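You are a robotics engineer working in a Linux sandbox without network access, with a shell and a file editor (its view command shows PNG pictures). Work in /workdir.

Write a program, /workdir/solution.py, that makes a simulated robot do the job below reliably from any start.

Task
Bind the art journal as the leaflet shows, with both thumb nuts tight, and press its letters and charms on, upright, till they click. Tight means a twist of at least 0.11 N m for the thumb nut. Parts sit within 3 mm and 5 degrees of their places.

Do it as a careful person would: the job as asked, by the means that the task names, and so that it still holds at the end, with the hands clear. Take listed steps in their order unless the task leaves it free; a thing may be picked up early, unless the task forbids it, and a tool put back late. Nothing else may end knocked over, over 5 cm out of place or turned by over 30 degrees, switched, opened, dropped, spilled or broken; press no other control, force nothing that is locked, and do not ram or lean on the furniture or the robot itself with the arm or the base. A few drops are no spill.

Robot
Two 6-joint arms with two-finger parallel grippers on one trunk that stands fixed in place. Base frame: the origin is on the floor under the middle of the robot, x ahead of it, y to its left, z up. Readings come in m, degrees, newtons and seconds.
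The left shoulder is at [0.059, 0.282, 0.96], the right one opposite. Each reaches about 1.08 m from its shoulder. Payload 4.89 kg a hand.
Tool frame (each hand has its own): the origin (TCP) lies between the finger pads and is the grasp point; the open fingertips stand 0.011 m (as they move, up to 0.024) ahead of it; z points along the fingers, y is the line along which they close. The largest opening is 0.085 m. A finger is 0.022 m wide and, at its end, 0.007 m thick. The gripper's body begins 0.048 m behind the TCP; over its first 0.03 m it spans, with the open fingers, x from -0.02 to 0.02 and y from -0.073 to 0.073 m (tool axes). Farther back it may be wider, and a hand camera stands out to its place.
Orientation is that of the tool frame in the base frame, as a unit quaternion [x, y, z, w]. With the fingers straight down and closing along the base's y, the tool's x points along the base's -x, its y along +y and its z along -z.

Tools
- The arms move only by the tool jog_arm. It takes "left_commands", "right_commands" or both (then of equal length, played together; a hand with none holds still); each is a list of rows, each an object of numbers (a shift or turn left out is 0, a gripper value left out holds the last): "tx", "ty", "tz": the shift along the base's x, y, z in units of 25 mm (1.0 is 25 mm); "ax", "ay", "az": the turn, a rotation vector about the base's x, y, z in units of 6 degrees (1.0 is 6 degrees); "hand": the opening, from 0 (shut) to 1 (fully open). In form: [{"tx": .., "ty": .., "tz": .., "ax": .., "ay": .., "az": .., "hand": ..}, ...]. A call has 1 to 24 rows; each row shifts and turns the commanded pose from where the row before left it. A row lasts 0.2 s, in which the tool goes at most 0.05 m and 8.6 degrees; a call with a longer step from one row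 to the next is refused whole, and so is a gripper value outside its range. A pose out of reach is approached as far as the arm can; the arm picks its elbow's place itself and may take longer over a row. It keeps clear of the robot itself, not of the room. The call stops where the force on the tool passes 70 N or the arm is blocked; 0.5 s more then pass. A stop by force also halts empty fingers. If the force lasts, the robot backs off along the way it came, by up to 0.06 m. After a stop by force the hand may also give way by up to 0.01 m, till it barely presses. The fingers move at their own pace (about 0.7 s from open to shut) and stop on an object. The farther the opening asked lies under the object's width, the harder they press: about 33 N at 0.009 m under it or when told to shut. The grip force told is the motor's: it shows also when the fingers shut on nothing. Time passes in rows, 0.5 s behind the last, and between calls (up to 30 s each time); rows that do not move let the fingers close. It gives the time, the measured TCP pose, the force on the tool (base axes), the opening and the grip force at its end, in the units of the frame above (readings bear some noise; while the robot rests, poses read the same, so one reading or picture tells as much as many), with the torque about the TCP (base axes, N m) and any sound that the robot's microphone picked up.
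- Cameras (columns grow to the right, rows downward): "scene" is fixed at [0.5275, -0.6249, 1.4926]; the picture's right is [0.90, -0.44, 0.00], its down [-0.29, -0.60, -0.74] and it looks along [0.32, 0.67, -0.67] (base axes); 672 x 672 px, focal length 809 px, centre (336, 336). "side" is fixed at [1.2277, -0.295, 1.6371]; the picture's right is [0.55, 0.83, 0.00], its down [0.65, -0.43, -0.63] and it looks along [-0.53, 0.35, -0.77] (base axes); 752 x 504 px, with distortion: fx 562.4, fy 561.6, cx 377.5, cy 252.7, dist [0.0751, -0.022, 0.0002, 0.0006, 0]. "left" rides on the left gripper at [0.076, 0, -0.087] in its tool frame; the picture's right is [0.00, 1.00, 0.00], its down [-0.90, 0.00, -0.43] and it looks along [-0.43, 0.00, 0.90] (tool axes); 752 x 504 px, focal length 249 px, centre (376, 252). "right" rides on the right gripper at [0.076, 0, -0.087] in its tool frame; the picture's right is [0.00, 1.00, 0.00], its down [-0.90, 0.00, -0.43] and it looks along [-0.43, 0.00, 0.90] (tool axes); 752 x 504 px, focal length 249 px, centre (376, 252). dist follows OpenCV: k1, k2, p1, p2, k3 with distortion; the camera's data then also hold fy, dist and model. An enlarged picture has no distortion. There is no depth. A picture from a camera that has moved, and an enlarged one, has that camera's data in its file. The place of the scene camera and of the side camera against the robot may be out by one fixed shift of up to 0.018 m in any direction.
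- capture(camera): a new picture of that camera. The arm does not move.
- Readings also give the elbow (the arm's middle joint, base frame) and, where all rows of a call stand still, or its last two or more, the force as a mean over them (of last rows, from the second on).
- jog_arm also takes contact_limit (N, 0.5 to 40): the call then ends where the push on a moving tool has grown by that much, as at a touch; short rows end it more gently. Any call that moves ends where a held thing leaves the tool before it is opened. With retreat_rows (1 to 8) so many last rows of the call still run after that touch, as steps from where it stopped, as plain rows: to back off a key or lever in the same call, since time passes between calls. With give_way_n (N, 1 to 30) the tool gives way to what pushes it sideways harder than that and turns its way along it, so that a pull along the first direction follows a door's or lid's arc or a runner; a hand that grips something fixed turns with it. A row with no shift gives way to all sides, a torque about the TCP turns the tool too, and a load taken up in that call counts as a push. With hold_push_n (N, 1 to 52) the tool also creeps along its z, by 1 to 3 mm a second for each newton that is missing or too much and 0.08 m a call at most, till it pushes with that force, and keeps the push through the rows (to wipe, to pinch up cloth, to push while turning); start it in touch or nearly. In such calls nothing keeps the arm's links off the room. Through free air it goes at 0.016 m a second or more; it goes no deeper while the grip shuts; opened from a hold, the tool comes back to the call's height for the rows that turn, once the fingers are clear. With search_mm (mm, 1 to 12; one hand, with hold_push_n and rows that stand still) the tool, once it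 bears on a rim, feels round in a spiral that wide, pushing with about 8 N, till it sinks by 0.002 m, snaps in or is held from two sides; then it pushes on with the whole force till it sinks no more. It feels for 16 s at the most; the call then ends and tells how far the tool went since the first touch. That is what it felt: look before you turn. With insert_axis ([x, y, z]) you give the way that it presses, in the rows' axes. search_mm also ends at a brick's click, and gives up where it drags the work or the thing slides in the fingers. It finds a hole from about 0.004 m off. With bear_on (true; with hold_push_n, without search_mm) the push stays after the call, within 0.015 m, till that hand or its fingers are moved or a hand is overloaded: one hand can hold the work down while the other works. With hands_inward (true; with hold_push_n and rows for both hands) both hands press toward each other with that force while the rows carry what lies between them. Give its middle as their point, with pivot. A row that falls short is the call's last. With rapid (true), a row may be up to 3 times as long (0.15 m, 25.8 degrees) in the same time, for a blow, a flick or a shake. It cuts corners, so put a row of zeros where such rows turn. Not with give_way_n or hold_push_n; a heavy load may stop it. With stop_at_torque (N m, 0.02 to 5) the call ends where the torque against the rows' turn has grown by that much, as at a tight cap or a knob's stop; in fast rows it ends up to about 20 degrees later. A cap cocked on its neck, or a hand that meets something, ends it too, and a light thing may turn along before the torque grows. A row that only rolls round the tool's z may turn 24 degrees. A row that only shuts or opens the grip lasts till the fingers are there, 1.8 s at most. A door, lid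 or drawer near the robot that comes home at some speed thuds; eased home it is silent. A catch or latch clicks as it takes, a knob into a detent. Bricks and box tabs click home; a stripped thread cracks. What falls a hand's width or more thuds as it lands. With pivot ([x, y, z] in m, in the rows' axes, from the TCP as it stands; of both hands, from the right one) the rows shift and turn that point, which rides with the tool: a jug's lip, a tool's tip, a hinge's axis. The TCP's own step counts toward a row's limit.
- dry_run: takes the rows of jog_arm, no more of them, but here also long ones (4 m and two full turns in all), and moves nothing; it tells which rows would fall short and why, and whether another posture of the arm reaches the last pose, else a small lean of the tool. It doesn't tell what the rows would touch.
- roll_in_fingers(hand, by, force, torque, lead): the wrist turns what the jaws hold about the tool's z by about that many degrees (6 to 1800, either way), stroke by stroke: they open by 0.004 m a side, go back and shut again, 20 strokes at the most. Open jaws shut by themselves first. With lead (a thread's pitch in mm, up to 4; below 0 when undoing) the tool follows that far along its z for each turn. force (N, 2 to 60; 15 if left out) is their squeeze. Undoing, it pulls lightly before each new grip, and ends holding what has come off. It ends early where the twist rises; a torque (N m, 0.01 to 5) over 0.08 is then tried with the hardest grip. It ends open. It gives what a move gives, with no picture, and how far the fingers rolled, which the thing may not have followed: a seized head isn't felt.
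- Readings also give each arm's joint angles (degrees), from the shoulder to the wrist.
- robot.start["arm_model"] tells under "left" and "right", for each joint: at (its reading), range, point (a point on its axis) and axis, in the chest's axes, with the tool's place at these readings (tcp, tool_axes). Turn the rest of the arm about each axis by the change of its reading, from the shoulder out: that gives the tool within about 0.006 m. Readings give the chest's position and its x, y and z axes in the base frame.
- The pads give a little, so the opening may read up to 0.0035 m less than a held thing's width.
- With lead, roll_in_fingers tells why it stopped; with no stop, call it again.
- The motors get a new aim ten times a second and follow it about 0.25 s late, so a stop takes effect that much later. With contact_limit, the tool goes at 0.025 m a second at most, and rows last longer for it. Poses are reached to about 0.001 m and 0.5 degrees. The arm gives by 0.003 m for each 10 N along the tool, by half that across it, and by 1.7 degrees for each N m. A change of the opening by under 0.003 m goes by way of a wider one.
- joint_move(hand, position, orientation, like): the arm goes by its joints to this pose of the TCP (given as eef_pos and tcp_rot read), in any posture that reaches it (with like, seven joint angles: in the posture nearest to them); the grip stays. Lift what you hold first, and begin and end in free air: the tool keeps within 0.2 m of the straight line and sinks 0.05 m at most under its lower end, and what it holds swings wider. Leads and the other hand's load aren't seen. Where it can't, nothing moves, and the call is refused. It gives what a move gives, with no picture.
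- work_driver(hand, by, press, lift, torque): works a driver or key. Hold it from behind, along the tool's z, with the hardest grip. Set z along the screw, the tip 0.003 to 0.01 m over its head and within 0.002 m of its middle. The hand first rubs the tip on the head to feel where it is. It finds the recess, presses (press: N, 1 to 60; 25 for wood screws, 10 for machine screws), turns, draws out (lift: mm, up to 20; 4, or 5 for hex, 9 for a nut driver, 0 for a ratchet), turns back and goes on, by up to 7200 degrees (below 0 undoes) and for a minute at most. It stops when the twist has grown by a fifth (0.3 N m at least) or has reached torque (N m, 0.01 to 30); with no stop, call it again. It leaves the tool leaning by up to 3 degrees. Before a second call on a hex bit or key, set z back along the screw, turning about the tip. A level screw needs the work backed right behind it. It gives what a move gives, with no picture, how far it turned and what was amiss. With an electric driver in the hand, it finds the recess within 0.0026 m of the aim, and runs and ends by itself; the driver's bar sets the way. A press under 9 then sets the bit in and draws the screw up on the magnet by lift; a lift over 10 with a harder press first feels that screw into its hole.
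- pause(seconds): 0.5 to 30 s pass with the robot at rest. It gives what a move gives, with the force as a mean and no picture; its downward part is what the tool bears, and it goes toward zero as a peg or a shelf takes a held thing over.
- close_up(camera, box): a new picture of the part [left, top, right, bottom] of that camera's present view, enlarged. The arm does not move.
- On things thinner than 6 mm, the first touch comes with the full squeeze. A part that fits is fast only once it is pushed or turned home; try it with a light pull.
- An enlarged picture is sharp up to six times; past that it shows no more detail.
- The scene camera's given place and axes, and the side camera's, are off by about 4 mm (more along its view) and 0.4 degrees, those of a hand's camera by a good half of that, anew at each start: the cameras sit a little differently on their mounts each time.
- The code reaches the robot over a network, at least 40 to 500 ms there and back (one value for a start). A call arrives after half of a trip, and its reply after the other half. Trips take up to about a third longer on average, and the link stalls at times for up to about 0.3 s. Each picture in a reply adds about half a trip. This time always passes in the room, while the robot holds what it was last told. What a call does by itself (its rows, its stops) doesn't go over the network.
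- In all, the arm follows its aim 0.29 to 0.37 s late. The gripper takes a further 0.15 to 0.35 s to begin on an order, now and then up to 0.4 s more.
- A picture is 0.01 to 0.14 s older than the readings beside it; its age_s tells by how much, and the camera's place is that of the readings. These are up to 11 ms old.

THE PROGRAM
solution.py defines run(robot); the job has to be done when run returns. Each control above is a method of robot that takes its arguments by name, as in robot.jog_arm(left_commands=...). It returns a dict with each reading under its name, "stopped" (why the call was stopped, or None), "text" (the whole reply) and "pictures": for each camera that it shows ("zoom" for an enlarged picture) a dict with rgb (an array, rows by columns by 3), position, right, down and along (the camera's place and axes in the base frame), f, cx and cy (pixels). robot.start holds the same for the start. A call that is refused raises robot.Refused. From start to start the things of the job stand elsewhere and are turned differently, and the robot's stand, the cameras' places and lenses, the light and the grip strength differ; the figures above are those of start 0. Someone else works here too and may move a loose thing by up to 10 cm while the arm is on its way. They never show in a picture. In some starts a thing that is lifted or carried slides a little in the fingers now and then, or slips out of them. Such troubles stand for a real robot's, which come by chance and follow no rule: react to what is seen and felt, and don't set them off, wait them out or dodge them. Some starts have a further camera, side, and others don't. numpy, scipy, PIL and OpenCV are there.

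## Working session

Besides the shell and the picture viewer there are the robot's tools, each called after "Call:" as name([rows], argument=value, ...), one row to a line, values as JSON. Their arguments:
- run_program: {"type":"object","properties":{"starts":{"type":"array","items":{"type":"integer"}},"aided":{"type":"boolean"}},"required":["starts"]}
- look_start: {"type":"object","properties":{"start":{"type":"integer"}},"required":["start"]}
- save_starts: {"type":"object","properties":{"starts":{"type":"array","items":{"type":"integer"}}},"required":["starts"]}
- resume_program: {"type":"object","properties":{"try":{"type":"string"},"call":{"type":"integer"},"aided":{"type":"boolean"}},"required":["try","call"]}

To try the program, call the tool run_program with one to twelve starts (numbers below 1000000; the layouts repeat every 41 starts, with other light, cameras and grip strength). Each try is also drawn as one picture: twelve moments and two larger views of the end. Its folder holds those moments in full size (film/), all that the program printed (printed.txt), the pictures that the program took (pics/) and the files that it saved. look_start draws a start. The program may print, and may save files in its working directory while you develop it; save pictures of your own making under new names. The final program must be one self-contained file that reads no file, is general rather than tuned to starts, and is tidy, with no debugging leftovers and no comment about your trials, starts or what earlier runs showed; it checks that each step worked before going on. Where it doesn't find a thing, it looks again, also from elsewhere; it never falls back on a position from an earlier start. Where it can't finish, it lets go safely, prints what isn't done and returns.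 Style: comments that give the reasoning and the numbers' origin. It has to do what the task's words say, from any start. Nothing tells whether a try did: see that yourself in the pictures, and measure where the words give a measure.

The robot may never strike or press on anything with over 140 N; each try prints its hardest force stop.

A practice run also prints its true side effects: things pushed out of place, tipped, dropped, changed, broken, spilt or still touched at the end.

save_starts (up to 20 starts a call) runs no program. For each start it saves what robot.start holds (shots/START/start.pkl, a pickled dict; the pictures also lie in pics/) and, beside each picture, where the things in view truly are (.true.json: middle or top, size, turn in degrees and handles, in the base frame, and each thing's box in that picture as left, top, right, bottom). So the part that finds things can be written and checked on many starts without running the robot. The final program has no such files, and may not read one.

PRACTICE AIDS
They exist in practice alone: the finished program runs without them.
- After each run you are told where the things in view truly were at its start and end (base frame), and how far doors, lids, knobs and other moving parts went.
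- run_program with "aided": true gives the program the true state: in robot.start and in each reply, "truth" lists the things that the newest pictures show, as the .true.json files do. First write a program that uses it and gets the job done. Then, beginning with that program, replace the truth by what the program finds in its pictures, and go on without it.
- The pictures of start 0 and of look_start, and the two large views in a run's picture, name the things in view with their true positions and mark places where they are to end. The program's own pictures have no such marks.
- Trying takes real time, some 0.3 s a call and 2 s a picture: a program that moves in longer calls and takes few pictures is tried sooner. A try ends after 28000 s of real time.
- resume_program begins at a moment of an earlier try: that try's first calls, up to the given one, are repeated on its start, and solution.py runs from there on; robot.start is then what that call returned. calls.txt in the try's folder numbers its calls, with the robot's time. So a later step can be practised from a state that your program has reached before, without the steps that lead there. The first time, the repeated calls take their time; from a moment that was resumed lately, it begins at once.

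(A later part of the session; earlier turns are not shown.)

```bash
cd /workdir; cat src/20_arm.py src/50_motion.py; cat tools/spy.py; cat tools/lv.py; cat /tmp/f.sh; grep -n "class Mishap" -A10 src/10_core.py
```

```text
# ======================================================================
# The arms
# ======================================================================

FULL_OPENING = 0.085
ROW_SHIFT, ROW_TURN = 0.025, 6.0     # the units of jog_arm's rows
MOST_ROWS = 24
MOST_TURN, MOST_ROLL = 8.0, 23.0     # degrees in a row: a little under what is allowed


def fingertip(opening):
    """How far the fingertips stand ahead of the TCP. They swing on 57 mm
    links; the numbers fit the stated 11 mm (open) and 24 mm (shut)."""
    return math.sqrt(0.05715 ** 2 - (opening / 2 - 0.0049) ** 2) - 0.0328


class Arm:
    """One arm with its gripper and camera."""

    def __init__(self, crew, name):
        self.crew, self.robot, self.name = crew, crew.robot, name
        self.side = 1 if name == "left" else -1
        model = self.robot.start["arm_model"][name]
        joints = np.array(model["point"]) + self.robot.start["chest position"]
        across = unit(model["axis"][1])

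        def length(a, b):
            return np.linalg.norm(np.cross(joints[a] - joints[b], across))

        self.shoulder = joints[0]
        self.upper, self.fore = length(1, 3), length(3, 4)
        self.link = np.linalg.norm((joints[6] - joints[5])[:2])
        self.inset = abs((joints[5] - joints[0]) @ across)
        self.hand = self.link + np.linalg.norm(np.array(model["tcp"]) - model["point"][6])
        self.limits = np.array(model["range"])
        # The camera's mount is known to some millimetres until calibrated.
        self.mount = CAMERA
        self.stated_mounts = []
        # The part in the fingers, with its pose in the tool frame.
        self.load = None

    # ---- readings ----------------------------------------------------

    def reading(self, key):
        return self.crew.readings[f"{self.name}_{key}"]

    @property
    def other(self):
        return self.crew.right if self is self.crew.left else self.crew.left

    @property
    def pose(self):
        return Pose(self.reading("eef_pos"), Rotation.from_quat(self.reading("tcp_rot")).as_matrix())

    @property
    def opening(self):
        return self.reading("gripper_width")

    def spheres(self, *openings):
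        """The hand at these openings, with its load, in the tool frame."""
        spheres = [hand_spheres(o) for o in {round(o / MM) for o in openings or (self.opening,)}]
        return np.vstack(spheres + ([self.load.spheres()] if self.load else []))

    def boxes(self):
        """Roughly, the room that the hand and its wrist take up."""
        return [Box(self.pose @ Pose(np.array(middle) * MM), np.array(size) * MM, "hand")
                for middle, size in (((0, 0, -25), (44, 146, 100)), ((18, 0, -200), (180, 130, 250)))]

    # ---- reach -------------------------------------------------------

    def slack(self, tool):
        """How much farther (m) the arm could stretch at this pose; below
        zero if the pose is out of reach in the elbow-up posture."""
        wrist = tool.p - self.hand * tool.R[:, 2] - self.shoulder
        distance = math.hypot(wrist[0], wrist[1])
        if distance < 2 * self.inset:
            return -1.0
        heading = math.atan2(wrist[1], wrist[0]) + self.side * math.asin(self.inset / distance)
        ahead = np.array([math.cos(heading), math.sin(heading), 0])
        forward, downward = tool.R[:, 2] @ ahead, -tool.R[2, 2]
        if math.hypot(forward, downward) < 0.4:
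            return -1.0     # near the wrist's singularity
        pitch = math.atan2(forward, downward)
        out = wrist @ ahead - self.link * math.cos(pitch)
        up = wrist[2] - self.link * math.sin(pitch)
        span = math.hypot(out, up)
        slack = self.upper + self.fore - span
        if slack <= 0:
            return slack
        elbow = math.acos((span ** 2 - self.upper ** 2 - self.fore ** 2) / (2 * self.upper * self.fore))
        shoulder = math.atan2(out, up) - math.atan2(
            self.fore * math.sin(elbow), self.upper + self.fore * math.cos(elbow))
        link = ahead * math.cos(pitch) + EZ * math.sin(pitch)
        roll = math.atan2(link @ tool.R[:, 1], -link @ tool.R[:, 0])
        angles = np.degrees([shoulder, elbow, shoulder + elbow + pitch, roll])
        limits = self.limits[[1, 3, 4, 6]]
        if np.any(angles < limits[:, 0] + 3) or np.any(angles > limits[:, 1] - 3):
            return -1.0
        return slack

    def unwound(self, tool):
        """The pose's lean and yaw, the yaw counted as the wrist can roll."""
        lean, yaw = lean_and_yaw(tool.R)
        wrist = tool.p - self.hand * tool.R[:, 2] - self.shoulder
        heading = math.degrees(math.atan2(wrist[1], wrist[0]) + self.side * math.asin(
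            min(1.0, self.inset / math.hypot(wrist[0], wrist[1]))))
        return lean, heading + wrapped(yaw - heading)

    # ---- moving ------------------------------------------------------

    def jog(self, rows, **options):
        """Plays rows; tells whether they ran to their end."""
        for first in range(0, len(rows), MOST_ROWS):
            chunk = {f"{self.name}_commands": rows[first:first + MOST_ROWS]}
            try:
                stopped = self.crew.note(self.robot.jog_arm(**chunk, **options))["stopped"]
            except self.robot.Refused as refusal:
                raise Mishap(f"a move was refused ({refusal})", self.pose.p) from refusal
            if self.load and (self.opening < 0.8 * MM or "left the tool" in (stopped or "")):
                load, self.load = self.load, None
                raise Mishap(f"the {load.kind.name} slipped out of the fingers", (self.pose @ load.pose).p)
            if stopped:
                return False
        return True

    def way(self, a, b, shift, degrees):
        """Poses from a to b, no farther apart than the shift and the turn. Lean
        and yaw change evenly, so that the wrist rolls the way that it can."""
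        (lean0, yaw0), (lean1, yaw1) = self.unwound(a), self.unwound(b)
        swing = math.hypot(yaw1 - yaw0, math.degrees(np.linalg.norm(lean1 - lean0)))
        for count in itertools.count(max(1, math.ceil(max(np.linalg.norm(b.p - a.p) / shift, swing / degrees)))):
            poses = [Pose(a.p + part * (b.p - a.p),
                          cv2.Rodrigues(lean0 + part * (lean1 - lean0))[0] @ hand_axes(yaw0 + part * (yaw1 - yaw0)))
                     for part in np.arange(count + 1) / count]
            # A leaning hand may turn by as much as the sum of both changes.
            if all(np.trace(p.R.T @ q.R) >= 1 + 2 * math.cos(math.radians(degrees)) for p, q in zip(poses, poses[1:])):
                return poses

    def rows_through(self, poses, step, start=None):
        """Rows for straight lines through the poses."""
        rows = []
        for a, b in zip([start or self.pose, *poses], poses):
            way = self.way(a, b, step, MOST_TURN)
            for last, then in zip(way, way[1:]):
                row = np.r_[(then.p - last.p) / ROW_SHIFT, np.degrees(rotvec(then.R @ last.R.T)) / ROW_TURN]
                rows.append(dict(zip(("tx", "ty", "tz", "ax", "ay", "az"), row.tolist())))
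        return rows

    def move(self, *poses, step=0.04, opening=None, limit=None, rest=0, yielding=True):
        """Moves through the poses; with limit (N), only until a touch. Tells
        whether nothing stopped it. Giving way at 30 N spares the work if anything
        is in the way, and such calls land truer than plain ones."""
        goal, here = poses[-1], self.pose
        # The arm's aim moves in whole millimetres.
        goal = Pose(here.p + np.round((goal.p - here.p) / MM) * MM, goal.R)
        rows = self.rows_through(poses[:-1] + (goal,), step) + [{} for _ in range(rest)]
        if opening is not None:
            rows[0]["hand"] = opening / FULL_OPENING
        options = {"give_way_n": 30} if yielding else {}
        if limit:
            options["contact_limit"] = limit
        return self.jog(rows, **options)

    def grip(self, opening):
        self.jog([{"hand": opening / FULL_OPENING}, {}])

    def release(self, opening):
        self.load = None
        self.grip(opening)

    # ---- seeing ------------------------------------------------------

    def look(self, points):
        """An enlarged picture that takes in the points."""
        local = (self.pose @ self.mount).local(points)
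        pixels = local[:, :2] / np.maximum(local[:, 2:], 0.01) * FOCAL_LENGTH + PICTURE_SIZE / 2
        low, high = (np.clip(corner, 0, PICTURE_SIZE) for corner in (pixels.min(0), pixels.max(0)))
        half = PICTURE_SIZE / 2 * np.clip(((high - low) / PICTURE_SIZE).max(), 1 / 6, 1 / 1.25)
        middle = np.clip((low + high) / 2, half, PICTURE_SIZE - half)
        box = np.round(np.r_[middle - half, middle + half]).astype(int).tolist()
        view = View(self.robot.close_up(camera=self.name, box=box)["pictures"]["zoom"])
        # The tool's position reads truer than the camera's, and the camera's
        # axes finer than the tool's, so each gives its better half.
        self.stated_mounts.append(self.pose.R.T @ view.stated.R)
        stated = Rotation.from_matrix(self.stated_mounts).mean().as_matrix()
        view.arm, view.tool = self, Pose(self.pose.p, view.stated.R @ stated.T)
        view.pose = view.tool @ self.mount
        view.hands = [(arm.pose, arm.opening) for arm in (self, self.other)]
        return view


class Crew:
    """Both arms, and the newest readings."""

    def __init__(self, robot):
        self.robot, self.readings = robot, robot.start
        self.clicks = 0
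        self.left, self.right = Arm(self, "left"), Arm(self, "right")

    def note(self, reply):
        self.readings = reply
        self.clicks += any(sound in str(reply.get("heard")) for sound in ("snap", "click"))
        return reply
# ======================================================================
# Getting about
# ======================================================================

def route(arm, bench, goal, spheres):
    """Waypoints to the goal: straight if that is clear, else over the top."""
    start, solids = arm.pose, bench.solids() + arm.other.boxes()
    ends = clearance(spheres, [start, goal], solids)
    wanted = min(0.015, ends.min() - 0.5 * MM)
    best = (-np.inf, None)
    for height in (None, 0.11, 0.14, 0.17, 0.21, 0.26):
        for back in (0, 0.03, 0.08, 0.15) if height else (0,):
            ways = [[goal]]
            if height:
                over = [pose.shifted(EZ * max(0, bench.frame.p[2] + height - pose.p[2]) - back * bench.frame.R[:, 0])
                        for pose in (start, goal)]
                ways = [[over[0], goal], [over[1], goal], over + [goal]]
            for way in ways:
                poses = [p for a, b in zip([start] + way, way) for p in arm.way(a, b, 0.012, 6)]
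                if min(arm.slack(pose) for pose in poses[2:] + [goal]) < 0.002:
                    continue
                # The margin grows with the distance from either end.
                away = np.min([[np.linalg.norm(p.p - end.p) for p in poses] for end in (start, goal)], axis=0)
                spare = (clearance(spheres, poses, solids) - np.minimum(0.015, wanted + 0.15 * away)).min()
                if spare >= 0:
                    return way
                best = max(best, (spare, way), key=lambda choice: choice[0])
    if best[0] + wanted < -1 * MM:
        raise Mishap(f"the {arm.name} arm finds no clear way", goal.p)
    return best[1]


def travel(arm, bench, goal, opening=None, rest=1):
    """Goes to the pose by a clear way."""
    spheres = arm.spheres(arm.opening, arm.opening if opening is None else opening)
    if arm.pose.is_near(goal, 1.5 * MM, 1.2) and (opening is None or abs(opening - arm.opening) < MM):
        return
    # A call that gives way ends, without saying so, at a row that the arm
    # falls short of. Plain rows go on, but land less truly.
    for yielding in (True, False, True):
        if not arm.move(*route(arm, bench, goal, spheres), opening=opening, rest=rest, yielding=yielding):
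            raise Mishap(f"the {arm.name} arm was stopped on its way", arm.pose.p)
        if yielding and arm.pose.is_near(goal, 7 * MM, 4):
            return
    raise Mishap(f"the {arm.name} arm does not get to where it is sent", goal.p)


def park(arm, bench):
    """Takes the arm out of the other one's way."""
    place = np.array([0.48, 0.45 * arm.side, bench.frame.p[2] + 0.27])
    if np.linalg.norm(arm.pose.p - place) > 0.03:
        travel(arm, bench, Pose(place, DOWN), rest=0)


def vantage(arm, bench, points, eye, yaws=range(-120, 121, 15)):
    """A tool pose from which the camera, at the eye or as near to it as the
    arm can get, sees the points past the open fingers."""
    solids, spheres = bench.solids() + arm.other.boxes(), hand_spheres(85)
    _, yaw_now = arm.unwound(arm.pose)
    home = unit((arm.shoulder - eye) * (1, 1, 0))
    options = []
    for retreat, yaw, pitch in itertools.product(np.arange(0, 0.26, 0.025), yaws, range(-25, 51, 5)):
        axes = hand_axes(yaw, pitch)
        tool = Pose(eye + home * retreat - axes @ CAMERA.p, axes)
        x, y, z = (tool @ CAMERA).local(points).T
        # The picture reaches 45 degrees up and 56 aside; the fingers come in
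        # 7 degrees under its middle.
        up, aside = np.degrees(np.arctan2(-y, z)), np.degrees(np.arctan2(np.abs(x), z))
        excess = max(0, up.max() - 43) + max(0, -7 - up.min()) + max(0, aside.max() - 53)
        options.append((5 * excess + 500 * retreat + 0.2 * abs(yaw - yaw_now) + 0.4 * abs(yaw)
                        + 0.4 * abs(pitch - 5) + 0.5 * aside.max(), tool))
    for _, tool in sorted(options, key=lambda option: option[0]):
        if arm.slack(tool) > 0.012 and clearance(spheres, [tool], solids)[0] > 0.02:
            return tool
    raise Mishap(f"the {arm.name} camera has no place to look from", points.mean(0))


def view_from(arm, bench, points, eye, **options):
    """Takes a picture of the points from near the eye."""
    travel(arm, bench, vantage(arm, bench, points, eye, **options), opening=FULL_OPENING)
    return arm.look(points)


"""dev wrapper: logs what the program does; saves views"""
import sol, dbg, time, pickle, traceback, cv2, numpy as np
from sol import *
from dbg import log
S=dict(crew=None,bench=None,views=[],truth=[],depth=0,t0=time.time())
def now(): return S['crew'].readings['time_s'] if S['crew'] else 0
def L(*a): log(f'{now():7.1f}'+' '*S['depth'],*a)
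def place(p): return S['bench'].place_of(p).round(1) if S['bench'] else (np.array(p)*1000).round(1)
def terr(p):
    T=[t for t in S['truth'] if t['name'][:5]==p.kind.name[:5] or (p.kind in SHEETS and t['name'][:4]==p.kind.name[:4])]
    if not T: return ''
    t=min(T,key=lambda t:np.linalg.norm(p.pose.p-t['centre'])); d=(p.pose.p-t['centre'])*1000
    return f" | err{d.round(1)} ty{t.get('yaw',0)+90:.0f} tt{t.get('tilt',0)}"
def pd(p): return f"{p.kind.name} {place(p.pose.p)} y{p.pose.yaw:.1f} t{p.pose.tilt:.1f} s{p.support:.2f} m{p.merit:.2f}"+terr(p)
def gd(g):
    if g is None: return 'NONE'
    l,y=lean_and_yaw(g.tool.R)
    return f"{g.arm.name[0]} {'D' if g.direct else 'restage'} c{g.cost:.0f} yaw{y:.0f} lean{np.degrees(np.linalg.norm(l)):.0f} o{g.opening*1000:.0f} in{(g.load.pose.p*1000).round(1)}"
def st(arm): return f"{arm.name[0]} p{place(arm.pose.p)} F{arm.reading('contact_force')} T{arm.reading('wrist_torque')} w{arm.opening*1000:.1f}/{arm.reading('gripper_force')}"
def wrap(name,before=None,after=None,owner=sol,nest=False):
    f=getattr(owner,name)
    def g(*a,**k):
        if before: before(*a,**k)
        S['depth']+=nest
        try: r=f(*a,**k)
        finally: S['depth']-=nest
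        if after: after(r,*a,**k)
        return r
    setattr(owner,name,g)
def snap():
    b=S['bench']
    return None if b is None else dict(frame=b.frame,stack_top=b.stack_top,on_top=list(b.on_top),rack_unseen=b.rack_unseen,
        loose=[(p.kind.name,p.pose,p.support,p.merit) for p in b.loose],fitted=[(p.kind.name,p.pose) for p in b.fitted],
        loads={a.name:(a.load.kind.name,a.load.pose) for a in (S['crew'].left,S['crew'].right) if a.load},
        mounts={a.name:a.mount for a in (S['crew'].left,S['crew'].right)},failed=list(b.failed_grasps))
def on_look(v,arm,*a):
    S['truth']=S.get('last',{}).get('truth',[]) or []
    v.n=len(S['views']); S['views'].append((v,now(),snap(),S['truth']))
def dump():
    out=[]
    for v,t,sn,tr in S['views']:
        if not hasattr(v,'jpg'):
            v.jpg=cv2.imencode('.jpg',v.rgb,[1,94,cv2.IMWRITE_JPEG_SAMPLING_FACTOR,cv2.IMWRITE_JPEG_SAMPLING_FACTOR_444])[1]; v.rgb=v.smooth=None
        out.append(dict(jpg=v.jpg,f=v.f,centre=v.centre,pose=v.pose,tool=v.tool,hands=v.hands,who=v.arm.name,t=t,snap=sn,truth=tr))
    pickle.dump(dict(views=out,end=snap()),open('V.pkl','wb'))
def install(robot):
    cu=robot.close_up
    def close_up(**k):
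        S['last']=cu(**k); return S['last']
    class P:
        def __getattr__(s,n): return close_up if n=='close_up' else getattr(robot,n)
    wrap('__init__',after=lambda r,c,*a:S.update(crew=c),owner=Crew)
    def noted(r,c,reply):
        if reply.get('heard'): L('HEARD',reply['heard'])
        s=reply.get('stopped')
        if s and 'changed by as much' not in s: L('STOP',s[s.find(':')+1:].split(';')[0][:150])
    wrap('note',after=noted,owner=Crew)
    wrap('look',after=on_look,owner=Arm)
    def pr(*a):
        print(*a)
        if str(a[0]).startswith('Stopped'): L(*a,traceback.format_exc()[-700:])
    sol.print=pr
    wrap('find_bench',after=lambda r,c:S.update(bench=r[0]))
    wrap('survey',after=lambda b,c:L('bench',(b.frame.p*1000).round(1),round(b.frame.yaw,2),[p.kind.name[:3] for p in b.loose[:6]],[round(p.support,2) for p in b.loose[:6]]))
    def stock0(b,vs): S['before']={id(p):p for p in b.loose}; S['old']=[(p.kind,p.pose.p) for p in b.loose]; S['truth']=[t for v in vs for t in S['views'][v.n][3]]
    def stock1(r,b,vs):
        L('stock views',[v.n for v in vs],'missing',[k.name for k in SMALL_KINDS+SHEETS if b.missing(k)])
        for p in b.loose:
            if p.kind in SMALL_KINDS and not any(k is p.kind and np.linalg.norm(q-p.pose.p)<.001 for k,q in S['old']): L('   ',pd(p))
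    wrap('take_stock',stock0,stock1)
    wrap('persist',before=lambda c,b,step,*d:S.update(step=step.__name__) or L('=====',step.__name__,[getattr(x,'name',None) or (x if np.ndim(x) or isinstance(x,int) else '') for x in d],f'real {time.time()-S["t0"]:.0f}'),after=lambda *a:dump())
    wrap('__init__',after=lambda r,m,text,p:L('MISHAP',text,place(p),'view',len(S['views'])-1,st(S['crew'].left),st(S['crew'].right)),owner=Mishap)
    wrap('recover',before=lambda *a:dump())
    wrap('clear_hands',before=lambda *a:L('clear hands'))
    wrap('pick_up',lambda b,g:L('pick',pd(g.part),'->',gd(g)),lambda r,b,g:L('picked',st(g.arm)),nest=True)
    wrap('confirm',after=lambda r,arm,b,p:L('confirm',len(S['views'])-1,pd(r)))
    wrap('set_down',lambda arm,b:L('set_down',arm.load.kind.name),lambda r,arm,b:L('set at',place(r),st(arm),'lean',round(angle_between(arm.pose.R[:,2],-EZ))),nest=True)
    wrap('slide',lambda c,b,p:L('slide',pd(p)),lambda r,c,b,p:L('slid to',None if r is None else place(r)),nest=True)
    wrap('free_up',lambda c,b,p:L('free_up',pd(p)),nest=True)
    def ml0(arm,b,vs): S['was']=arm.load.pose
    def ml1(r,arm,b,vs):
        d=(arm.load.pose.p-S['was'].p)*1000; w=np.degrees(rotvec(arm.load.pose.R@S['was'].R.T))
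        L('load',[v.n for v in vs],f'moved {r*1000:.1f}',d.round(1),w.round(1),pd(sol.held(arm)))
    wrap('measure_load',ml0,ml1)
    wrap('align',after=lambda r,arm,pose,about,w:L('aligned',place(sol.held(arm).pose(about)),'want',place(pose(about)),f'yaw {wrapped(sol.held(arm).pose.yaw-pose.yaw):.1f} tilt {sol.held(arm).pose.tilt:.1f}'))
    def moved(r,arm,*poses,**k):
        if k.get('limit') and not r: L('touch',st(arm),'short',((poses[-1].p-arm.pose.p)*1000).round(1))
    wrap('move',after=moved,owner=Arm)
    def short(r,arm,*poses,**k):
        if r and not arm.pose.is_near(poses[-1],.005,3): L('FELL SHORT',st(arm),place(poses[-1].p),arm.reading('joint angles'),arm.crew.readings['text'][:160].replace('\n',' '))
    wrap('move',after=short,owner=Arm)
    def jogged(r,arm,rows,**k):
        if 'hold_push_n' in k: L('push',len(rows),r,st(arm),f'yaw {arm.unwound(arm.pose)[1]:.0f}')
    wrap('jog',after=jogged,owner=Arm)
    wrap('grip',after=lambda r,arm,o:o==0 and L('grip',st(arm)),owner=Arm)
    wrap('thread_on',after=lambda r,arm,*a,**k:L('threaded',place(sol.held(arm).pose.p)),nest=True)
    wrap('feel_on',after=lambda r,arm,b,mouth,*a,**k:L('felt on',place(sol.held(arm).pose.p),'mouth',place(mouth.p)),nest=True)
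    wrap('lower',after=lambda r,arm,*a:L('lowered',place(sol.held(arm).pose.p)))
    wrap('pat',after=lambda r,*a:L(f'pat {r*1000:.1f}'))
    wrap('lay_aside',after=lambda r,arm,*a:L('laid aside',st(arm)))
    wrap('fell_into',after=lambda r,*a:r and L('FELL INTO'))
    wrap('__init__',after=lambda r,s,*a:L('strokes lean',s.lean,round(s.first),round(s.last)),owner=Strokes)
    wrap('resists',after=lambda r,s:L('resists',r,st(s.arm),f'yaw {s.yaw:.1f}'),owner=Strokes)
    wrap('measure_cover',after=lambda r,c,b:L('cover',pd(sol.fitted_cover(b))))
    wrap('search_sheet',after=lambda r,k,vs,b:L('search_sheet',k.name,[v.n for v in vs],[pd(p)+str(p.pose.R.round(2).tolist()) for p in r]))
    def measured(r,kind,pose,scans,*a,**k):
        if (kind in SHEETS and len(scans)==1 and not S['crew'].right.load) or S.get('step')=='inspect': L('sheet',scans[0].view.n,pd(r))
    wrap('measure',after=measured)
    return P()
def spied(robot,job=None):
    try: (job or sol.run)(install(robot))
    except BaseException:
        L(traceback.format_exc()); print(traceback.format_exc()[-300:])
    finally: dump(); L('END real',round(time.time()-S['t0']),'cpu',round(time.process_time()))
"""load a run's V.pkl; rebuild views and bench state"""
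import sys,pickle,cv2,numpy as np
sys.path[:0]=['/workdir','/workdir/tools']
import sol
from sol import *
KINDS={k.name:k for k in SMALL_KINDS+SHEETS}
class Run:
    def __init__(s,name):
        s.d=pickle.load(open(f'/workdir/runs/{name}/V.pkl','rb')); s.V=s.d['views']
    def view(s,n):
        d=s.V[n]; v=View.__new__(View)
        v.rgb=cv2.imdecode(d['jpg'],1); v.f=d['f']; v.centre=d['centre']; v.pose=v.stated=d['pose']; v.tool=d['tool']; v.hands=d['hands']; v.arm=d['who']
        v.smooth=cv2.GaussianBlur(v.rgb,(0,0),0.7); v.n=n
        return v
    def snap(s,n): return s.d['end'] if n is None else s.V[n]['snap']
    def bench(s,n):
        sn=s.snap(n); b=Bench(sn['frame']); b.stack_top=sn['stack_top']; b.on_top=list(sn['on_top']); b.rack_unseen=sn['rack_unseen']
        b.loose=[Part(KINDS[k],p,a,m) for k,p,a,m in sn['loose']]; b.fitted=[Part(KINDS[k],p) for k,p in sn['fitted']]
        return b
    def truth(s,n,name=''):
        fr=s.d['end']['frame']
        return [(t['name'],(fr.local(t['centre'])*1000).round(1).tolist(),t.get('yaw'),t.get('tilt')) for t in s.V[n]['truth'] if name in t['name']]
    def sheet(s,ns,path,cols=3,w=500):
        ims=[]
        for n in ns:
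            im=s.view(n).rgb[...,::-1].copy(); im=cv2.resize(im,(w,int(w*im.shape[0]/im.shape[1])),interpolation=cv2.INTER_AREA)
            cv2.putText(im,str(n),(5,22),0,.8,(0,0,255),2); ims.append(im)
        while len(ims)%cols: ims.append(ims[0]*0)
        h=min(i.shape[0] for i in ims)
        cv2.imwrite(path,np.vstack([np.hstack([i[:h] for i in ims[k:k+cols]]) for k in range(0,len(ims),cols)]))
def pd(b,p): return f"{p.kind.name} {b.place_of(p.pose.p).round(1)} y{p.pose.yaw:.1f} t{p.pose.tilt:.1f} s{p.support:.2f} m{p.merit:.2f}"
f() { awk -v a=$3 -v b=$4 '$1>=a && $1<=b' /workdir/runs/$1_start$2/log.txt | grep -v "aligned\|it sank\| sheet [0-9]" | sed 's/ T\[[^]]*\]//g; s/\[\[.*//; s/  */ /g; s/ F\[[^]]*\]//g' | cut -c1-${5:-170}; }
20:class Mishap(Exception):
21-    """A try has gone wrong near a point; after a new look there it can be
22-    made again."""
23-
24-    def __init__(self, text, point):
25-        super().__init__(text)
26-        self.point = point
27-
28-
29-# ======================================================================
30-# Geometry
```

```bash
cd /workdir; cat src/45_kinds.py; sed -n 1,222p src/60_grasping.py
```

```text
# ======================================================================
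# What the parts look like
# ======================================================================
# Sizes and prints (mm) are traced from calibrated pictures. Colours are as
# they show once a picture is balanced so that the mat has its own colour.

MAT, TABLE = (140, 145, 147), (185, 176, 170)
WHITE, PAPER, CREAM, SKY = (224, 224, 224), (224, 219, 207), (224, 211, 173), (203, 224, 235)
TAN, FUR, WALNUT, BRASS = (183, 144, 110), (173, 129, 85), (108, 84, 68), (175, 133, 52)
BLUE, RED, ROSE, GREEN, YELLOW = (72, 100, 164), (173, 76, 76), (193, 72, 78), (85, 150, 95), (220, 185, 80)
USUAL_SIGHT = unit([0.3, 0.2, 1])


def disc(x, y, length, width=None):
    return ellipse(length, width or length, 16) + (x, y)


def within(outline, point):
    return cv2.pointPolygonTest(np.float32(outline), tuple(map(float, point)), False) > 0


class Kind:
    """A sort of part: a flat prism with a print on its face. Its frame lies
    in its middle, with z out of the face and x to the head of the print. A
    part without a print is the same either way up and either way round."""

    def __init__(self, name, outline, height, body, face=None, prints=(), holes=(), count=1, lined=True):
        self.name, self.count, self.outline, self.body = name, count, outline, body
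        self.size = np.r_[np.ptp(outline, axis=0), height] * MM
        self.oval = len(outline) > 4
        self.round = self.oval and abs(self.size[0] - self.size[1]) < MM
        self.plain, self.long = not prints, self.size[0] > 0.06
        self.relief = []      # boxes, in its frame, of what stands on its face
        spacing = 3 if self.long else 1.5
        self.edges = Edges().prism(outline, -height / 2, height / 2, spacing)
        for shape, side in itertools.product(holes, (1, -1)):
            self.edges.rim(shape, side * height / 2, side * EZ)
        for shape, ink in prints if lined else ():
            lines = Edges().rim(shape, height / 2, EZ, spacing).table
            # Shapes of one colour that overlap have no line between them.
            kin = [other for other, same in prints if same == ink and other is not shape]
            self.edges.add([line for line in lines if not any(within(other, line[:2] / MM) for other in kin)])
        self.edge_share = len(self.edges.facing(USUAL_SIGHT)[0]) / len(self.edges.table)
        # Probes: points on the surface, with their normals, the area that
        # each stands for and the colour that belongs there.
        probes, area = [], cv2.contourArea(np.float32(outline))
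        for side, number in ((1, 80 if prints else 30), (-1, 30)):
            pitch = math.sqrt(area / number)
            grid = (np.linspace(-0.5, 0.5, 2 * max(2, round(n / pitch)) + 1)[1::2] * n for n in self.size[:2] / MM)
            points = [point for point in itertools.product(*grid) if within(outline, point)]
            for point in points:
                inks = [ink for shape, ink in prints if within(shape, point)]
                colour = body if side < 0 else inks[-1] if inks else face or body
                amid = side > 0 and lined and bool(prints) and within(0.75 * outline, point)
                if not any(within(shape, point) for shape in holes):
                    probes.append(((*point, side * height / 2), side * EZ, area / len(points), (colour, amid)))
        ring = np.vstack([outline, outline[:1]])
        along = np.r_[0, np.cumsum(np.linalg.norm(np.diff(ring, axis=0), axis=1))]
        for at in (np.arange(20) + 0.5) * along[-1] / 20:
            a, b = ring[np.searchsorted(along, at) - 1:][:2]
            point = [np.interp(at, along, ring[:, k]) for k in (0, 1)]
            probes.append(((*point, 0), (*unit(b - a)[::-1] * (1, -1), 0), along[-1] / 20 * height, (body, False)))
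        points, self.normals, self.areas, colours = zip(*probes)
        self.probes, self.normals, self.areas = np.array(points) * MM, np.array(self.normals), np.array(self.areas)
        self.area = np.maximum(self.normals @ USUAL_SIGHT, 0) @ self.areas
        self.palette = sorted(set(colours))
        self.inks = np.array([self.palette.index(colour) for colour in colours])
        # Its skin: points all over it, closest where fingers meet its sides.
        rim = np.c_[[np.interp(np.arange(0, along[-1], 2.0), along, ring[:, k]) for k in (0, 1)]].T
        self.skin = np.vstack([np.c_[np.vstack([rim, outline]), np.full(len(rim) + len(outline), z)] * MM
                               for z in np.linspace(-height / 2, height / 2, 5)] + [self.probes])
        # Its core: a ring of points 1.5 mm inside it, where no other thing can be.
        self.core = np.c_[rim * (1 - 3 * MM / self.size[:2]), np.zeros(len(rim))] * MM

    def faces(self):
        """The ways in which it can rest."""
        return [turn(EX, 0), turn(EX, 90)] + [turn(EX, -90), turn(EY, 90), turn(EY, -90), turn(EX, 180)] * (not self.plain)

    def turnings(self):
        """Orientations to begin a search from: on each face, at many yaws."""
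        if self.long:
            return np.array([turn(EZ, yaw) @ turn(EX, roll) for roll in (0, 45, 90, -45) for yaw in range(0, 180, 6)])
        return np.array([turn(EZ, yaw) @ face for face in self.faces() for yaw in range(0, 180 if self.plain else 360, 15)])

    def lookalikes(self, pose):
        """Poses in which the part has much the same outline."""
        if not self.plain:
            step = 30 if self.round else 90 if max(self.size) < 0.03 else 180
            return [pose @ Pose(R=turn(EX, flip) @ turn(EZ, yaw)) for flip in (0, 180) for yaw in range(0, 360, step)]
        poses = [Pose(pose.p, least_turn(pose.R[:, 2], EZ * np.sign(pose.R[2, 2])) @ pose.R)]
        poses += [pose @ Pose(R=turn(axis, degrees)) for degrees in (0, -30, 30, 90) for axis in (EX, EY)[:1 + self.round]]
        return poses + [pose @ Pose(EX * shift * MM) for shift in range(-80, 81, 4) if self.long]


class Sheet(Kind):
    """A page or the front cover, with holes along its spine. What it bears on
    its face is given as boxes (x, y, length, width), all 4 mm high."""

    def __init__(self, name, colour, height, paper, relief, overlap):
        super().__init__(name, rectangle(*PAGE_SIZE), height, colour, prints=[(paper, PAPER)],
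                         holes=[disc(*post, 6.5) for post in POSTS], lined=False)
        self.edges.relief_from = len(self.edges.table)
        for x, y, *size in relief:
            self.edges.prism(rectangle(*size) + (x, y), height / 2, height / 2 + 4, 4, creases=False)
            self.relief.append(Box(Pose(np.array([x, y, height / 2 + 2]) * MM), np.r_[size, 4] * MM, name))
        self.edge_share = len(self.edges.facing(USUAL_SIGHT)[0]) / len(self.edges.table)
        self.overlap = overlap * MM     # how far the fingers reach onto it

    def lookalikes(self, pose):
        return [pose @ Pose(R=turn(EX, flip) @ turn(EZ, yaw)) for flip in (0, 180) for yaw in (0, 180)]


def bands(*rows):
    """Book spines, each with its label."""
    return [(rectangle(*size) + (x, (left + right) / 2), ink) for x, left, right, colour in rows
            for size, ink in (((3.5, left - right), colour), ((1.3, 10), WHITE))]


def heart_print():
    t = np.linspace(0, 2 * math.pi, 28, endpoint=False)
    up = 13 * np.cos(t) - 5 * np.cos(2 * t) - 2 * np.cos(3 * t) - np.cos(4 * t)
    return np.c_[up + 2.7, 16 * np.sin(t) ** 3] * 0.475


D_PRINT = [(np.array([(6.9, 6.5), (5.8, 5), (-5.6, 5), (-7, 6.6), (-7.1, -0.9), (-6.2, -3.7), (-4.6, -5.3), (-2.2, -6.2),
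                      (0, -6.4), (3, -6.1), (5, -4.9), (6.2, -3.4), (6.9, -1)]), WHITE),
           (np.array([(5.8, 2), (5.7, 0), (5.1, -1.5), (3.5, -2.6), (0, -3.2), (-2.9, -3), (-4.6, -2.4), (-5.8, -0.9),
                      (-5.9, 2)]), BLUE)]
A_PRINT = [(np.array([(7.2, 1.5), (-5.4, 5.8), (-7, 6.7), (-7, 3.1), (-5.5, 4.4), (-2.4, 3.3), (-2.4, -1), (-5.6, -1.9),
                      (-7, -0.9), (-7, -6.3), (-5.2, -5.2), (7.2, -1.3)]), WHITE),
           (np.array([(4.2, 1.1), (-0.8, -0.5), (-0.8, 2.8)]), RED)]
BEAR_PRINT = [(disc(*blob), FUR) for blob in [(8.8, 0, 14, 15.5), (-5.5, 0, 19, 15)] + [
    (x, side * y, size) for x, y, size in ((14.5, 6, 5.4), (-2.4, 8.3, 6.5), (-13.3, 6.2, 7.6)) for side in (1, -1)]]
POST_HOLES = [disc(x, 0, 6.5) for x, _ in POSTS]

STRIP = Kind("spacer strip", rectangle(150, 18), 4.4, TAN, holes=POST_HOLES, count=5)
BAR = Kind("spine bar", rectangle(150, 18), 7, WALNUT, holes=POST_HOLES)
NUT = Kind("thumb nut", ellipse(16.2, 16.2, 32), 12, BRASS, holes=[disc(0, 0, 5.6)], count=2)
LETTER_D = Kind("letter D", rectangle(22, 20), 10, BLUE, prints=D_PRINT, count=2)
LETTER_A = Kind("letter A", rectangle(22, 20), 10, RED, prints=A_PRINT)
BOOKS = Kind("books charm", rectangle(20, 26), 10, TAN, CREAM,
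             bands((5.6, 7, -8.3, ROSE), (1.85, 8.7, -8, BLUE), (-2.05, 7.3, -10, YELLOW), (-5.85, 9.4, -10.4, GREEN)))
HEART = Kind("heart charm", ellipse(22, 22, 32), 10, WHITE, prints=[(heart_print(), ROSE)])
BEAR = Kind("bear charm", ellipse(50, 40, 48), 10, TAN, SKY, BEAR_PRINT)

# The cover's studs, in the order in which the leaflet fills them.
ORNAMENTS = [(LETTER_D, -50, 10), (LETTER_A, -50, -12), (LETTER_D, -50, -34), (BOOKS, 54, -31), (HEART, 54, 8), (BEAR, 4, -12)]
# The pages in the leaflet's order. The fingers reach well onto a page's
# picture panel, but stay short of the cover's studs.
PAGES = [Sheet(f"{name} page", colour, 2, rectangle(124, 78) + (0, -7), [(0, -7, 124, 78)], 27) for name, colour in (
    ("pink", (235, 183, 198)), ("yellow", (240, 220, 118)), ("green", (164, 203, 155)),
    ("blue", (155, 193, 235)), ("purple", (190, 164, 224)))]
COVER = Sheet("front cover", (78, 72, 78), 4, rectangle(142, 82) + (0, -9), [(x, y, 8, 8) for _, x, y in ORNAMENTS], 16)
# The cover's black outline hardly shows, but its white paper does.
COVER.edges.rim(rectangle(142, 82) + (0, -9), 2, spacing=3)
SHEETS = PAGES + [COVER]
# Those with colours of their own come first, as what is found hides the rest.
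SMALL_KINDS = [LETTER_D, LETTER_A, HEART, BAR, STRIP, BEAR, BOOKS, NUT]
# ======================================================================
# Choosing a grasp
# ======================================================================

PAD_HALF_WIDTH = 11 * MM
APPROACH = 0.045        # the straight way in to a grasp, along the fingers


class Grasp:
    """How an arm can take a part: the tool's pose, the opening on the way in
    and once shut, and the load as it will sit in the fingers. A direct grasp
    also serves to fit the part."""

    def __init__(self, arm, part, tool, opening, width, load, direct, cost):
        self.arm, self.part, self.tool, self.opening, self.width = arm, part, tool, opening, width
        self.load, self.direct, self.cost = load, direct, cost


def closing_lines(part):
    """The directions in which two sides of the part lie opposite."""
    axes = part.pose.R
    if not part.kind.round:
        return list(axes.T[int(part.kind.long):])
    tilted = part.pose.tilt > 12
    level = unit(np.cross(axes[:, 2], EZ if tilted else EX))
    return [turn(axes[:, 2], degrees) @ level for degrees in range(0, 180, 30 if tilted else 15)] + [axes[:, 2]]


def hand_turnings(part, roomy):
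    """Tool axes for gripping the part, each with the line that it closes on.
    The jaws follow a sloping line wholly, in part or not at all; to get at a
    part they may also slope by themselves, or take it across its corners."""
    for line in closing_lines(part):
        slope = math.degrees(math.asin(np.clip(line[2], -1, 1)))
        if abs(slope) > 60:
            continue
        ways = [(0, 0)] + [(share * slope, 0) for share in (0.5, 1) if 3 < abs(share * slope) < 40]
        if not part.kind.round and abs(slope) < 12:
            ways += [(more, 0) for more in (6, -6, 12, -12)] + [(0, 45)] * (not part.kind.long and not roomy)
        for (kept, across), sign in itertools.product(ways, (1, -1)):
            level = turn(EZ, across) @ unit(line * (1, 1, 0))
            y = sign * (level * math.cos(math.radians(kept)) + EZ * math.sin(math.radians(kept)))
            for lean in (0, 5, -5, 10, -10, 15, -15, 22, -22, 30, -30, 40, -40):
                if abs(lean) <= 15 or not roomy:
                    z = turn(y, lean) @ unit(y * y[2] - EZ)
                    yield np.c_[np.cross(y, z), y, z], sign * line


def between_pads(points):
    return points[np.abs(points[:, 0]) <= PAD_HALF_WIDTH]


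def as_gripped(part, tool, line):
    """The part, with its pose in the tool frame, once the jaws have shut on
    it. They centre it, and square it up unless it lies far askew."""
    pose = tool.inverse() @ part.pose
    if angle_between(line, tool.R[:, 1]) < 16:
        pose = Pose(pose.p, least_turn(line @ tool.R, EY) @ pose.R)
    across = between_pads(pose(part.kind.skin))[:, 1]
    return part.at(pose.shifted(-EY * (across.max() + across.min()) / 2))


def set_down_tilt(load, most_lean=40):
    """How far from level the load will be at best when it is set down."""
    lean = angle_between(load.pose.R[:, 2], -EZ)
    return max(0, (min(lean, 180 - lean) if load.kind.plain else lean) - most_lean)


def room_in_seat(bench, load, width, seat):
    """How well (m) the jaws, shut on the load, clear what is on the journal."""
    return clearance(hand_spheres(round(width / MM)), [seat @ load.pose.inverse()], bench.on_top)[0]


def serves(arm, bench, load, width, seats):
    """The seat, of those given, in which the arm can best put the load."""
    tools = [(seat @ load.pose.inverse(), seat) for seat in seats]
    opened = hand_spheres(min(85, round(width / MM) + 5))
    for tool, seat in sorted(tools, key=lambda pair: abs(lean_and_yaw(pair[0].R)[1])):
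        if (min(arm.slack(tool), arm.slack(tool.shifted(0.04 * EZ))) > 4 * MM
                and room_in_seat(bench, load, width, seat) > 1.8 * MM
                and clearance(opened, [tool], bench.ground() + bench.fixtures())[0] > 0.7 * MM):
            return seat
    return None


def mistrust(bench, tool):
    """The cost of a grasp for being like one that has failed, or like such a
    one with the hand turned half round."""
    likenesses = [tool.R[:, 1] @ failed.R[:, 1] for failed in bench.failed_grasps
                  if np.linalg.norm(tool.p - failed.p) < 8 * MM]
    return sum(50 if likeness > 0 else 25 for likeness in likenesses if abs(likeness) > 0.95)


def blocked(spheres, tool, solids):
    centres = tool(spheres[:, :3])
    return any((solid.distance(centres) - spheres[:, 3]).min() < 0.2 * MM for solid in solids)


def sink_jaws(part, axes, aside, gap, solids, headroom):
    """How deep the jaws can go round the part. Gives the tool's pose, the width
    gripped and a cost for a shallow bite or a narrow way in; or None. The
    fingertips keep the headroom, if any, over the part's underside."""
    skin = between_pads((part.pose(part.kind.skin) - part.pose.p) @ axes - aside * EX)
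    if not len(skin):
        return None
    low, high = skin[:, 1].min(), skin[:, 1].max()
    sides = [skin[np.abs(skin[:, 1] - edge) < 1.2 * MM, 2] for edge in (low, high)]
    middle = part.pose.p + axes @ [aside, (low + high) / 2, 0]
    deepest = max(side.max() for side in sides) + MM
    if headroom is not None:
        up = part.pose.R[:, 2] @ axes
        corner = (middle - part.pose.p) @ part.pose.R[:, 2] - PAD_HALF_WIDTH * abs(up[0])
        deepest = min(deepest, (corner + part.kind.size[2] / 2 - headroom) / max(-up[2], 0.1))
    depths = np.arange(deepest, max(side.min() for side in sides) + MM, -0.5 * MM)[:30]
    bites = np.min([np.clip((depths[:, None] - side) / (1.5 * MM), 0, 1).mean(1) for side in sides], axis=0)
    width, opening = high - low, high - low + 2 * gap
    tools = [Pose(middle + axes[:, 2] * (depth - fingertip(width)), axes) for depth in depths[bites > 0.3]]
    spheres = hand_spheres(round(opening / MM))
    if not tools or blocked(spheres, tools[-1], solids):
        return None
    free = clearance(np.vstack([spheres, hand_spheres(round(width / MM))]), tools, solids) > 0.2 * MM
    tool = tools[free.argmax()]
    way_in = [tool.shifted(-back * axes[:, 2]) for back in np.linspace(3 * MM, APPROACH, 10)]
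    room = clearance(spheres, way_in, solids).min()
    if not free.any() or room < 0.2 * MM:
        return None
    return tool, width, 60 * max(0, 0.7 - bites[free.argmax()]) + 15 * max(0, 2 - room / MM)


def best_grasp(crew, bench, part, seats=(), without=(), roomy=False):
    """The grasp that costs least in awkwardness, or None. With seats for the
    part, direct grasps come first. Roomy asks for an easy grasp only."""
    kind = part.kind
    solids = sorted((solid for solid in bench.solids(part, *without) if solid.distance(part.pose.p) < 0.25),
                    key=lambda solid: solid.distance(part.pose.p))
    if kind in SHEETS:
        return sheet_grasp(crew, bench, part, solids, 4 * MM if roomy else 0.5 * MM)
    options = []
    for axes, line in hand_turnings(part, roomy):
        load = as_gripped(part, Pose(part.pose.p, axes), line)
        skew, lean_on_part = angle_between(line, axes[:, 1]), angle_between(load.pose.R[:, 2], -EZ)
        cost = 0.1 * abs(lean_and_yaw(axes)[1]) + 0.5 * angle_between(axes[:, 2], -EZ) + 0.8 * skew
        asides = (0, 18, -18, 36, -36, 60, -60) if kind.long else (0, 3, -3, 6, -6)
        rough = Pose(part.pose.p - 0.02 * axes[:, 2], axes)
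        arms = [arm for arm in (crew.left, crew.right) if arm.slack(rough) > -0.05 * kind.long]
        for arm, aside, gap in itertools.product(arms, asides, (5,) if roomy else (5, 2.5)):
            more = cost + 8 * (arm is crew.right) + abs(aside) * (0.4 if kind.long else 2) + 4 * (5 - gap)
            if seats and skew < 13 and lean_on_part < 33 and abs(aside) < 20:
                options.append((more + 0.6 * lean_on_part, True, arm, axes, line, aside * MM, gap * MM))
            options.append((more + 70 + set_down_tilt(load), False, arm, axes, line, aside * MM, gap * MM))
    best = None
    for cost, direct, arm, axes, line, aside, gap in sorted(options, key=lambda option: option[0]):
        if best and cost >= best.cost:
            break
        rough = Pose(part.pose.p + axes @ [aside, 0, -0.02], axes)
        if min(arm.slack(rough.shifted(shift)) for shift in (0, 0.04 * EZ, -APPROACH * axes[:, 2])) < 5 * MM:
            continue
        # Strips are let go above their seat; the rest are held till they sit.
        sunk = sink_jaws(part, axes, aside, gap, solids, 2 * MM if direct and not kind.long else None)
        if sunk is None:
            continue
        tool, width, risk = sunk
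        load = as_gripped(part, tool, line)
        cost += risk + mistrust(bench, tool)
        if direct and (not best or cost < best.cost):
            seat = serves(arm, bench, load, width, seats)
            if seat is None:
                continue
            cost += 5 * max(0, 4 - room_in_seat(bench, load, width, seat) / MM)
        if not best or cost < best.cost:
            best = Grasp(arm, part, tool, width + 2 * gap, width, load, direct, cost)
            if roomy:
                break
    return best


def sheet_holds(kind):
    """Ways to hold a sheet, the best first: the tool's pose on it, the width
    gripped and the opening on the way in."""
    # By the near edge, a page together with its picture panel. The slant lets
    # the hand's body clear the table's edge while the sheet stands in the rack.
    panel = 0 if kind is COVER else 4 * MM
    width = kind.size[2] + panel
    for roll, slant, y, opening in itertools.product((0, 180), (74, 90, 60, 105, 45), (-24, 0, -34, 18), (22, 14)):
        axes = turn(EX, 90) @ hand_axes(0, slant) @ turn(EZ, roll)
        tip = np.array([kind.overlap - kind.size[0] / 2, y * MM, panel / 2])
        yield Pose(tip - axes[:, 2] * fingertip(width), axes), width, opening * MM
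    # From above, a page by the raised part of its panel: it is 68 mm wide, with
    # its middle 10.6 mm off the page's. The cover's studs give the pads no hold.
    width = 68 * MM
    for lean, yaw, x in itertools.product((0, 10, 20, 30), (0, 180), (0, -35)) if panel else ():
        axes = turn(EY, -lean) @ hand_axes(yaw)
        tip = np.array([x * MM, -10.6 * MM, kind.size[2] / 2 + 0.4 * MM + PAD_HALF_WIDTH * math.sin(math.radians(lean))])
        yield Pose(tip - axes[:, 2] * fingertip(width), axes), width, width + 12 * MM


def sheet_grasp(crew, bench, sheet, solids, margin):
    """The best hold on a sheet that is within reach here and over the posts."""
    grasps, seat = [], bench.level(0, 0, POST_TIP)
    others = [part.boxes()[0] for part in bench.loose if part is not sheet]
    for rank, (hold, width, opening) in enumerate(sheet_holds(sheet.kind)):
        tool, load = sheet.pose @ hold, sheet.at(hold.inverse())
        way_in = [tool.shifted(-back * tool.R[:, 2]) for back in np.linspace(0, APPROACH, 10)]
        if (clearance(hand_spheres(round(opening / MM)), way_in, solids).min() < margin
                or clearance(hand_spheres(0), [seat @ hold], others)[0] < 0.01):
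            continue
        for arm in (crew.right, crew.left):
            if (min(map(arm.slack, way_in + [tool.shifted(0.06 * EZ)])) > 5 * MM
                    and serves(arm, bench, load, width, [seat])):
                cost = 0.4 * rank + 10 * (arm is crew.left) + mistrust(bench, tool)
                grasps.append(Grasp(arm, sheet, tool, opening, width, load, True, cost))
        if grasps and min(grasp.cost for grasp in grasps) <= 0.4 * rank:
            break
    return min(grasps, key=lambda grasp: grasp.cost, default=None)


def lying_on(bench, part):
    """The small parts that would be lifted with this one."""
    lifts = [Pose(EZ * height * MM) for height in (3, 5, 8, 12, 16, 20)]
    return [other for other in bench.loose
            if other is not part and other.kind in SMALL_KINDS and other.pose.p[2] > part.pose.p[2] - 8 * MM
            and clearance(part.spheres(), lifts, other.boxes()).min() < -1.2 * MM]
```

```bash
cd /workdir; for s in 47 48; do grep -n -A12 "slipped" runs/026_start$s/log.txt | cut -c1-200 | sed 's/ T\[[^]]*\]//g; s/  */ /g' | head -16; done; grep -H "MISHAP.*slipped" runs/02[4-6]_start*/log.txt | cut -c1-150
```

```text
33: 138.6 MISHAP the spacer strip slipped out of the fingers [ 1.1 43.9 92.5] view 25 l p[ 18.4 43.9 116.5] F[0.2, 0.4, 0.1] w0.0/22.8 r p[-277.5 -509.8 270.1] F[0.0, 0.4, 0.
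34- 146.5 stock views [26, 27, 28] missing []
35- 146.5 heart charm [ -22.9 -128.5 5. ] y172.2 t0.0 s0.83 m0.69
36- 146.5 spacer strip [ 8.7 252.9 12.6] y-0.6 t54.7 s0.67 m0.33
37- 146.5 pick spacer strip [-83.8 325.3 9.3] y89.9 t0.0 s0.84 m0.71 -> l D c9 yaw90 lean0 o28 in[ 0. 0. 21.]
38- 151.9 confirm 29 spacer strip [-83.6 325.3 9.3] y90.0 t0.0 s0.97 m0.61
39- 156.5 grip l p[-84.3 324.4 30.8] F[0.4, 0.1, 0.0] w17.8/28.9
40- 158.2 picked l p[-84.4 324.7 55.6] F[-0.4, 0.7, -0.3] w17.8/28.7
41- 162.6 load [30] moved 0.5 [ 0.2 -0.1 -0.1] [ 0. 0.2 -0.1] spacer strip [ 0.6 43. 91. ] y-0.1 t0.3 s0.74 m0.53
42- 164.4 aligned [ 0.1 43.6 89.6] want [-0. 44. 88.7] yaw -0.2 tilt 0.2
43- 165.5 touch l p[ -0.9 44.1 110.7] F[0.1, 0.3, -0.2] w17.8/29.3 short [ 0.2 -0.5 -9.7]
44- 166.7 load [31] moved 0.7 [ 0.2 0.1 -0.2] [-0. -0.4 0. ] spacer strip [-0.3 44.4 91.3] y-0.1 t0.4 s0.84 m0.54
45- 168.7 aligned [-0.4 44.2 88.5] want [-0. 44. 88.7] yaw -0.2 tilt 0.2
55: 231.3 MISHAP the spacer strip slipped out of the fingers [ 0.2 44. 88.9] view 31 l p[ 0.3 43.8 110.7] F[0.3, 0.2, 0.8] w0.0/35.8 r p[-226.4 -410.2 270.7] F[-0.2, 0.5, -0.
56- 240.6 stock views [32, 33, 34] missing []
57- 240.6 spacer strip [-23.2 240. 19. ] y1.0 t39.8 s0.97 m0.33
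58- 240.6 pick spacer strip [ 83.6 325.1 10.2] y90.0 t0.0 s0.80 m0.73 -> l D c9 yaw-90 lean0 o28 in[ 0. 0. 21.]
59- 248.3 confirm 35 spacer strip [ 84.2 325.1 10.2] y90.0 t0.0 s0.92 m0.66
60- 253.7 grip l p[ 84.5 325.3 32. ] F[-0.2, 1.0, -0.4] w18.2/45.0
61- 255.7 picked l p[ 84.5 324.9 56.9] F[0.7, 0.3, -0.1] w18.2/45.0
62- 260.4 load [36] moved 0.7 [ 0.1 0.3 -0.1] [-0. 0.4 0.1] spacer strip [-0.5 44.1 91.2] y179.7 t0.2 s0.86 m0.57
63- 262.9 aligned [-0.6 44. 88.2] want [-0. 44. 88.7] yaw 0.3 tilt 0.2
64- 264.7 threaded [-0.5 44. 78.7]
65- 267.0 lowered [-0.5 44.3 50.2]
66- 267.0 load [37] moved 0.5 [0.2 0.1 0.1] [-0. -0.2 0.1] spacer strip [-0.7 44.4 50.1] y-179.8 t0.1 s0.84 m0.53
67- 274.6 touch l p[ 0.4 44.1 74.4] F[0.0, -0.6, 2.1] w0.2/36.2 short [-0.4 -0.1 -7.2]
runs/024_start11/log.txt:  127.4  MISHAP the pink page slipped out of the fingers [  1.4 -93.7 155.8] view 27 l p[-278.9  341.4  269.8] F[-0.3, 1.0, 0
runs/024_start21/log.txt: 1009.1  MISHAP the letter D slipped out of the fingers [  1.9 128.6 117.1] view 78 l p[  2.9 127.8 139.4] F[0.5, 0.8, -0.5] 
runs/025_start26/log.txt:  986.5  MISHAP the bear charm slipped out of the fingers [ 15.2  98.6 119.1] view 78 l p[ 14.9 100.5 140.8] F[0.3, -0.1, 0.2
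runs/025_start32/log.txt:  994.2  MISHAP the spine bar slipped out of the fingers [-0.9 43.4 92.7] view 107 l p[ -1.6  43.4 113.5] F[0.2, -0.1, 0.0] T
runs/025_start32/log.txt: 1072.3  MISHAP the spine bar slipped out of the fingers [ -4.2 123.1  90.6] view 118 l p[ -4.  122.9 111.2] F[-0.5, 1.0, -1.
runs/025_start33/log.txt:  298.2  MISHAP the blue page slipped out of the fingers [ -78.5 -200.4  165.1] view 36 l p[-278.3  290.4  271. ] F[-1.2, 0.1
runs/025_start34/log.txt:  670.8  MISHAP the spacer strip slipped out of the fingers [ 59.7 427.9  20.1] view 70 l p[116.7 415.3  43.1] F[0.1, 0.6, -0
runs/026_start39/log.txt:  979.9  MISHAP the bear charm slipped out of the fingers [ 20.5 160.7 120.1] view 91 l p[ 23.  159.9 140. ] F[0.0, -0.3, -0.
runs/026_start47/log.txt:  138.6  MISHAP the spacer strip slipped out of the fingers [ 1.1 43.9 92.5] view 25 l p[ 18.4  43.9 116.5] F[0.2, 0.4, 0.1] 
runs/026_start48/log.txt:  231.3  MISHAP the spacer strip slipped out of the fingers [ 0.2 44.  88.9] view 31 l p[  0.3  43.8 110.7] F[0.3, 0.2, 0.8] 
runs/026_start50/log.txt:  346.5  MISHAP the spacer strip slipped out of the fingers [-19.5 340.4  21.3] view 43 l p[-79.7 340.5  43.6] F[0.9, -0.3, -
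```

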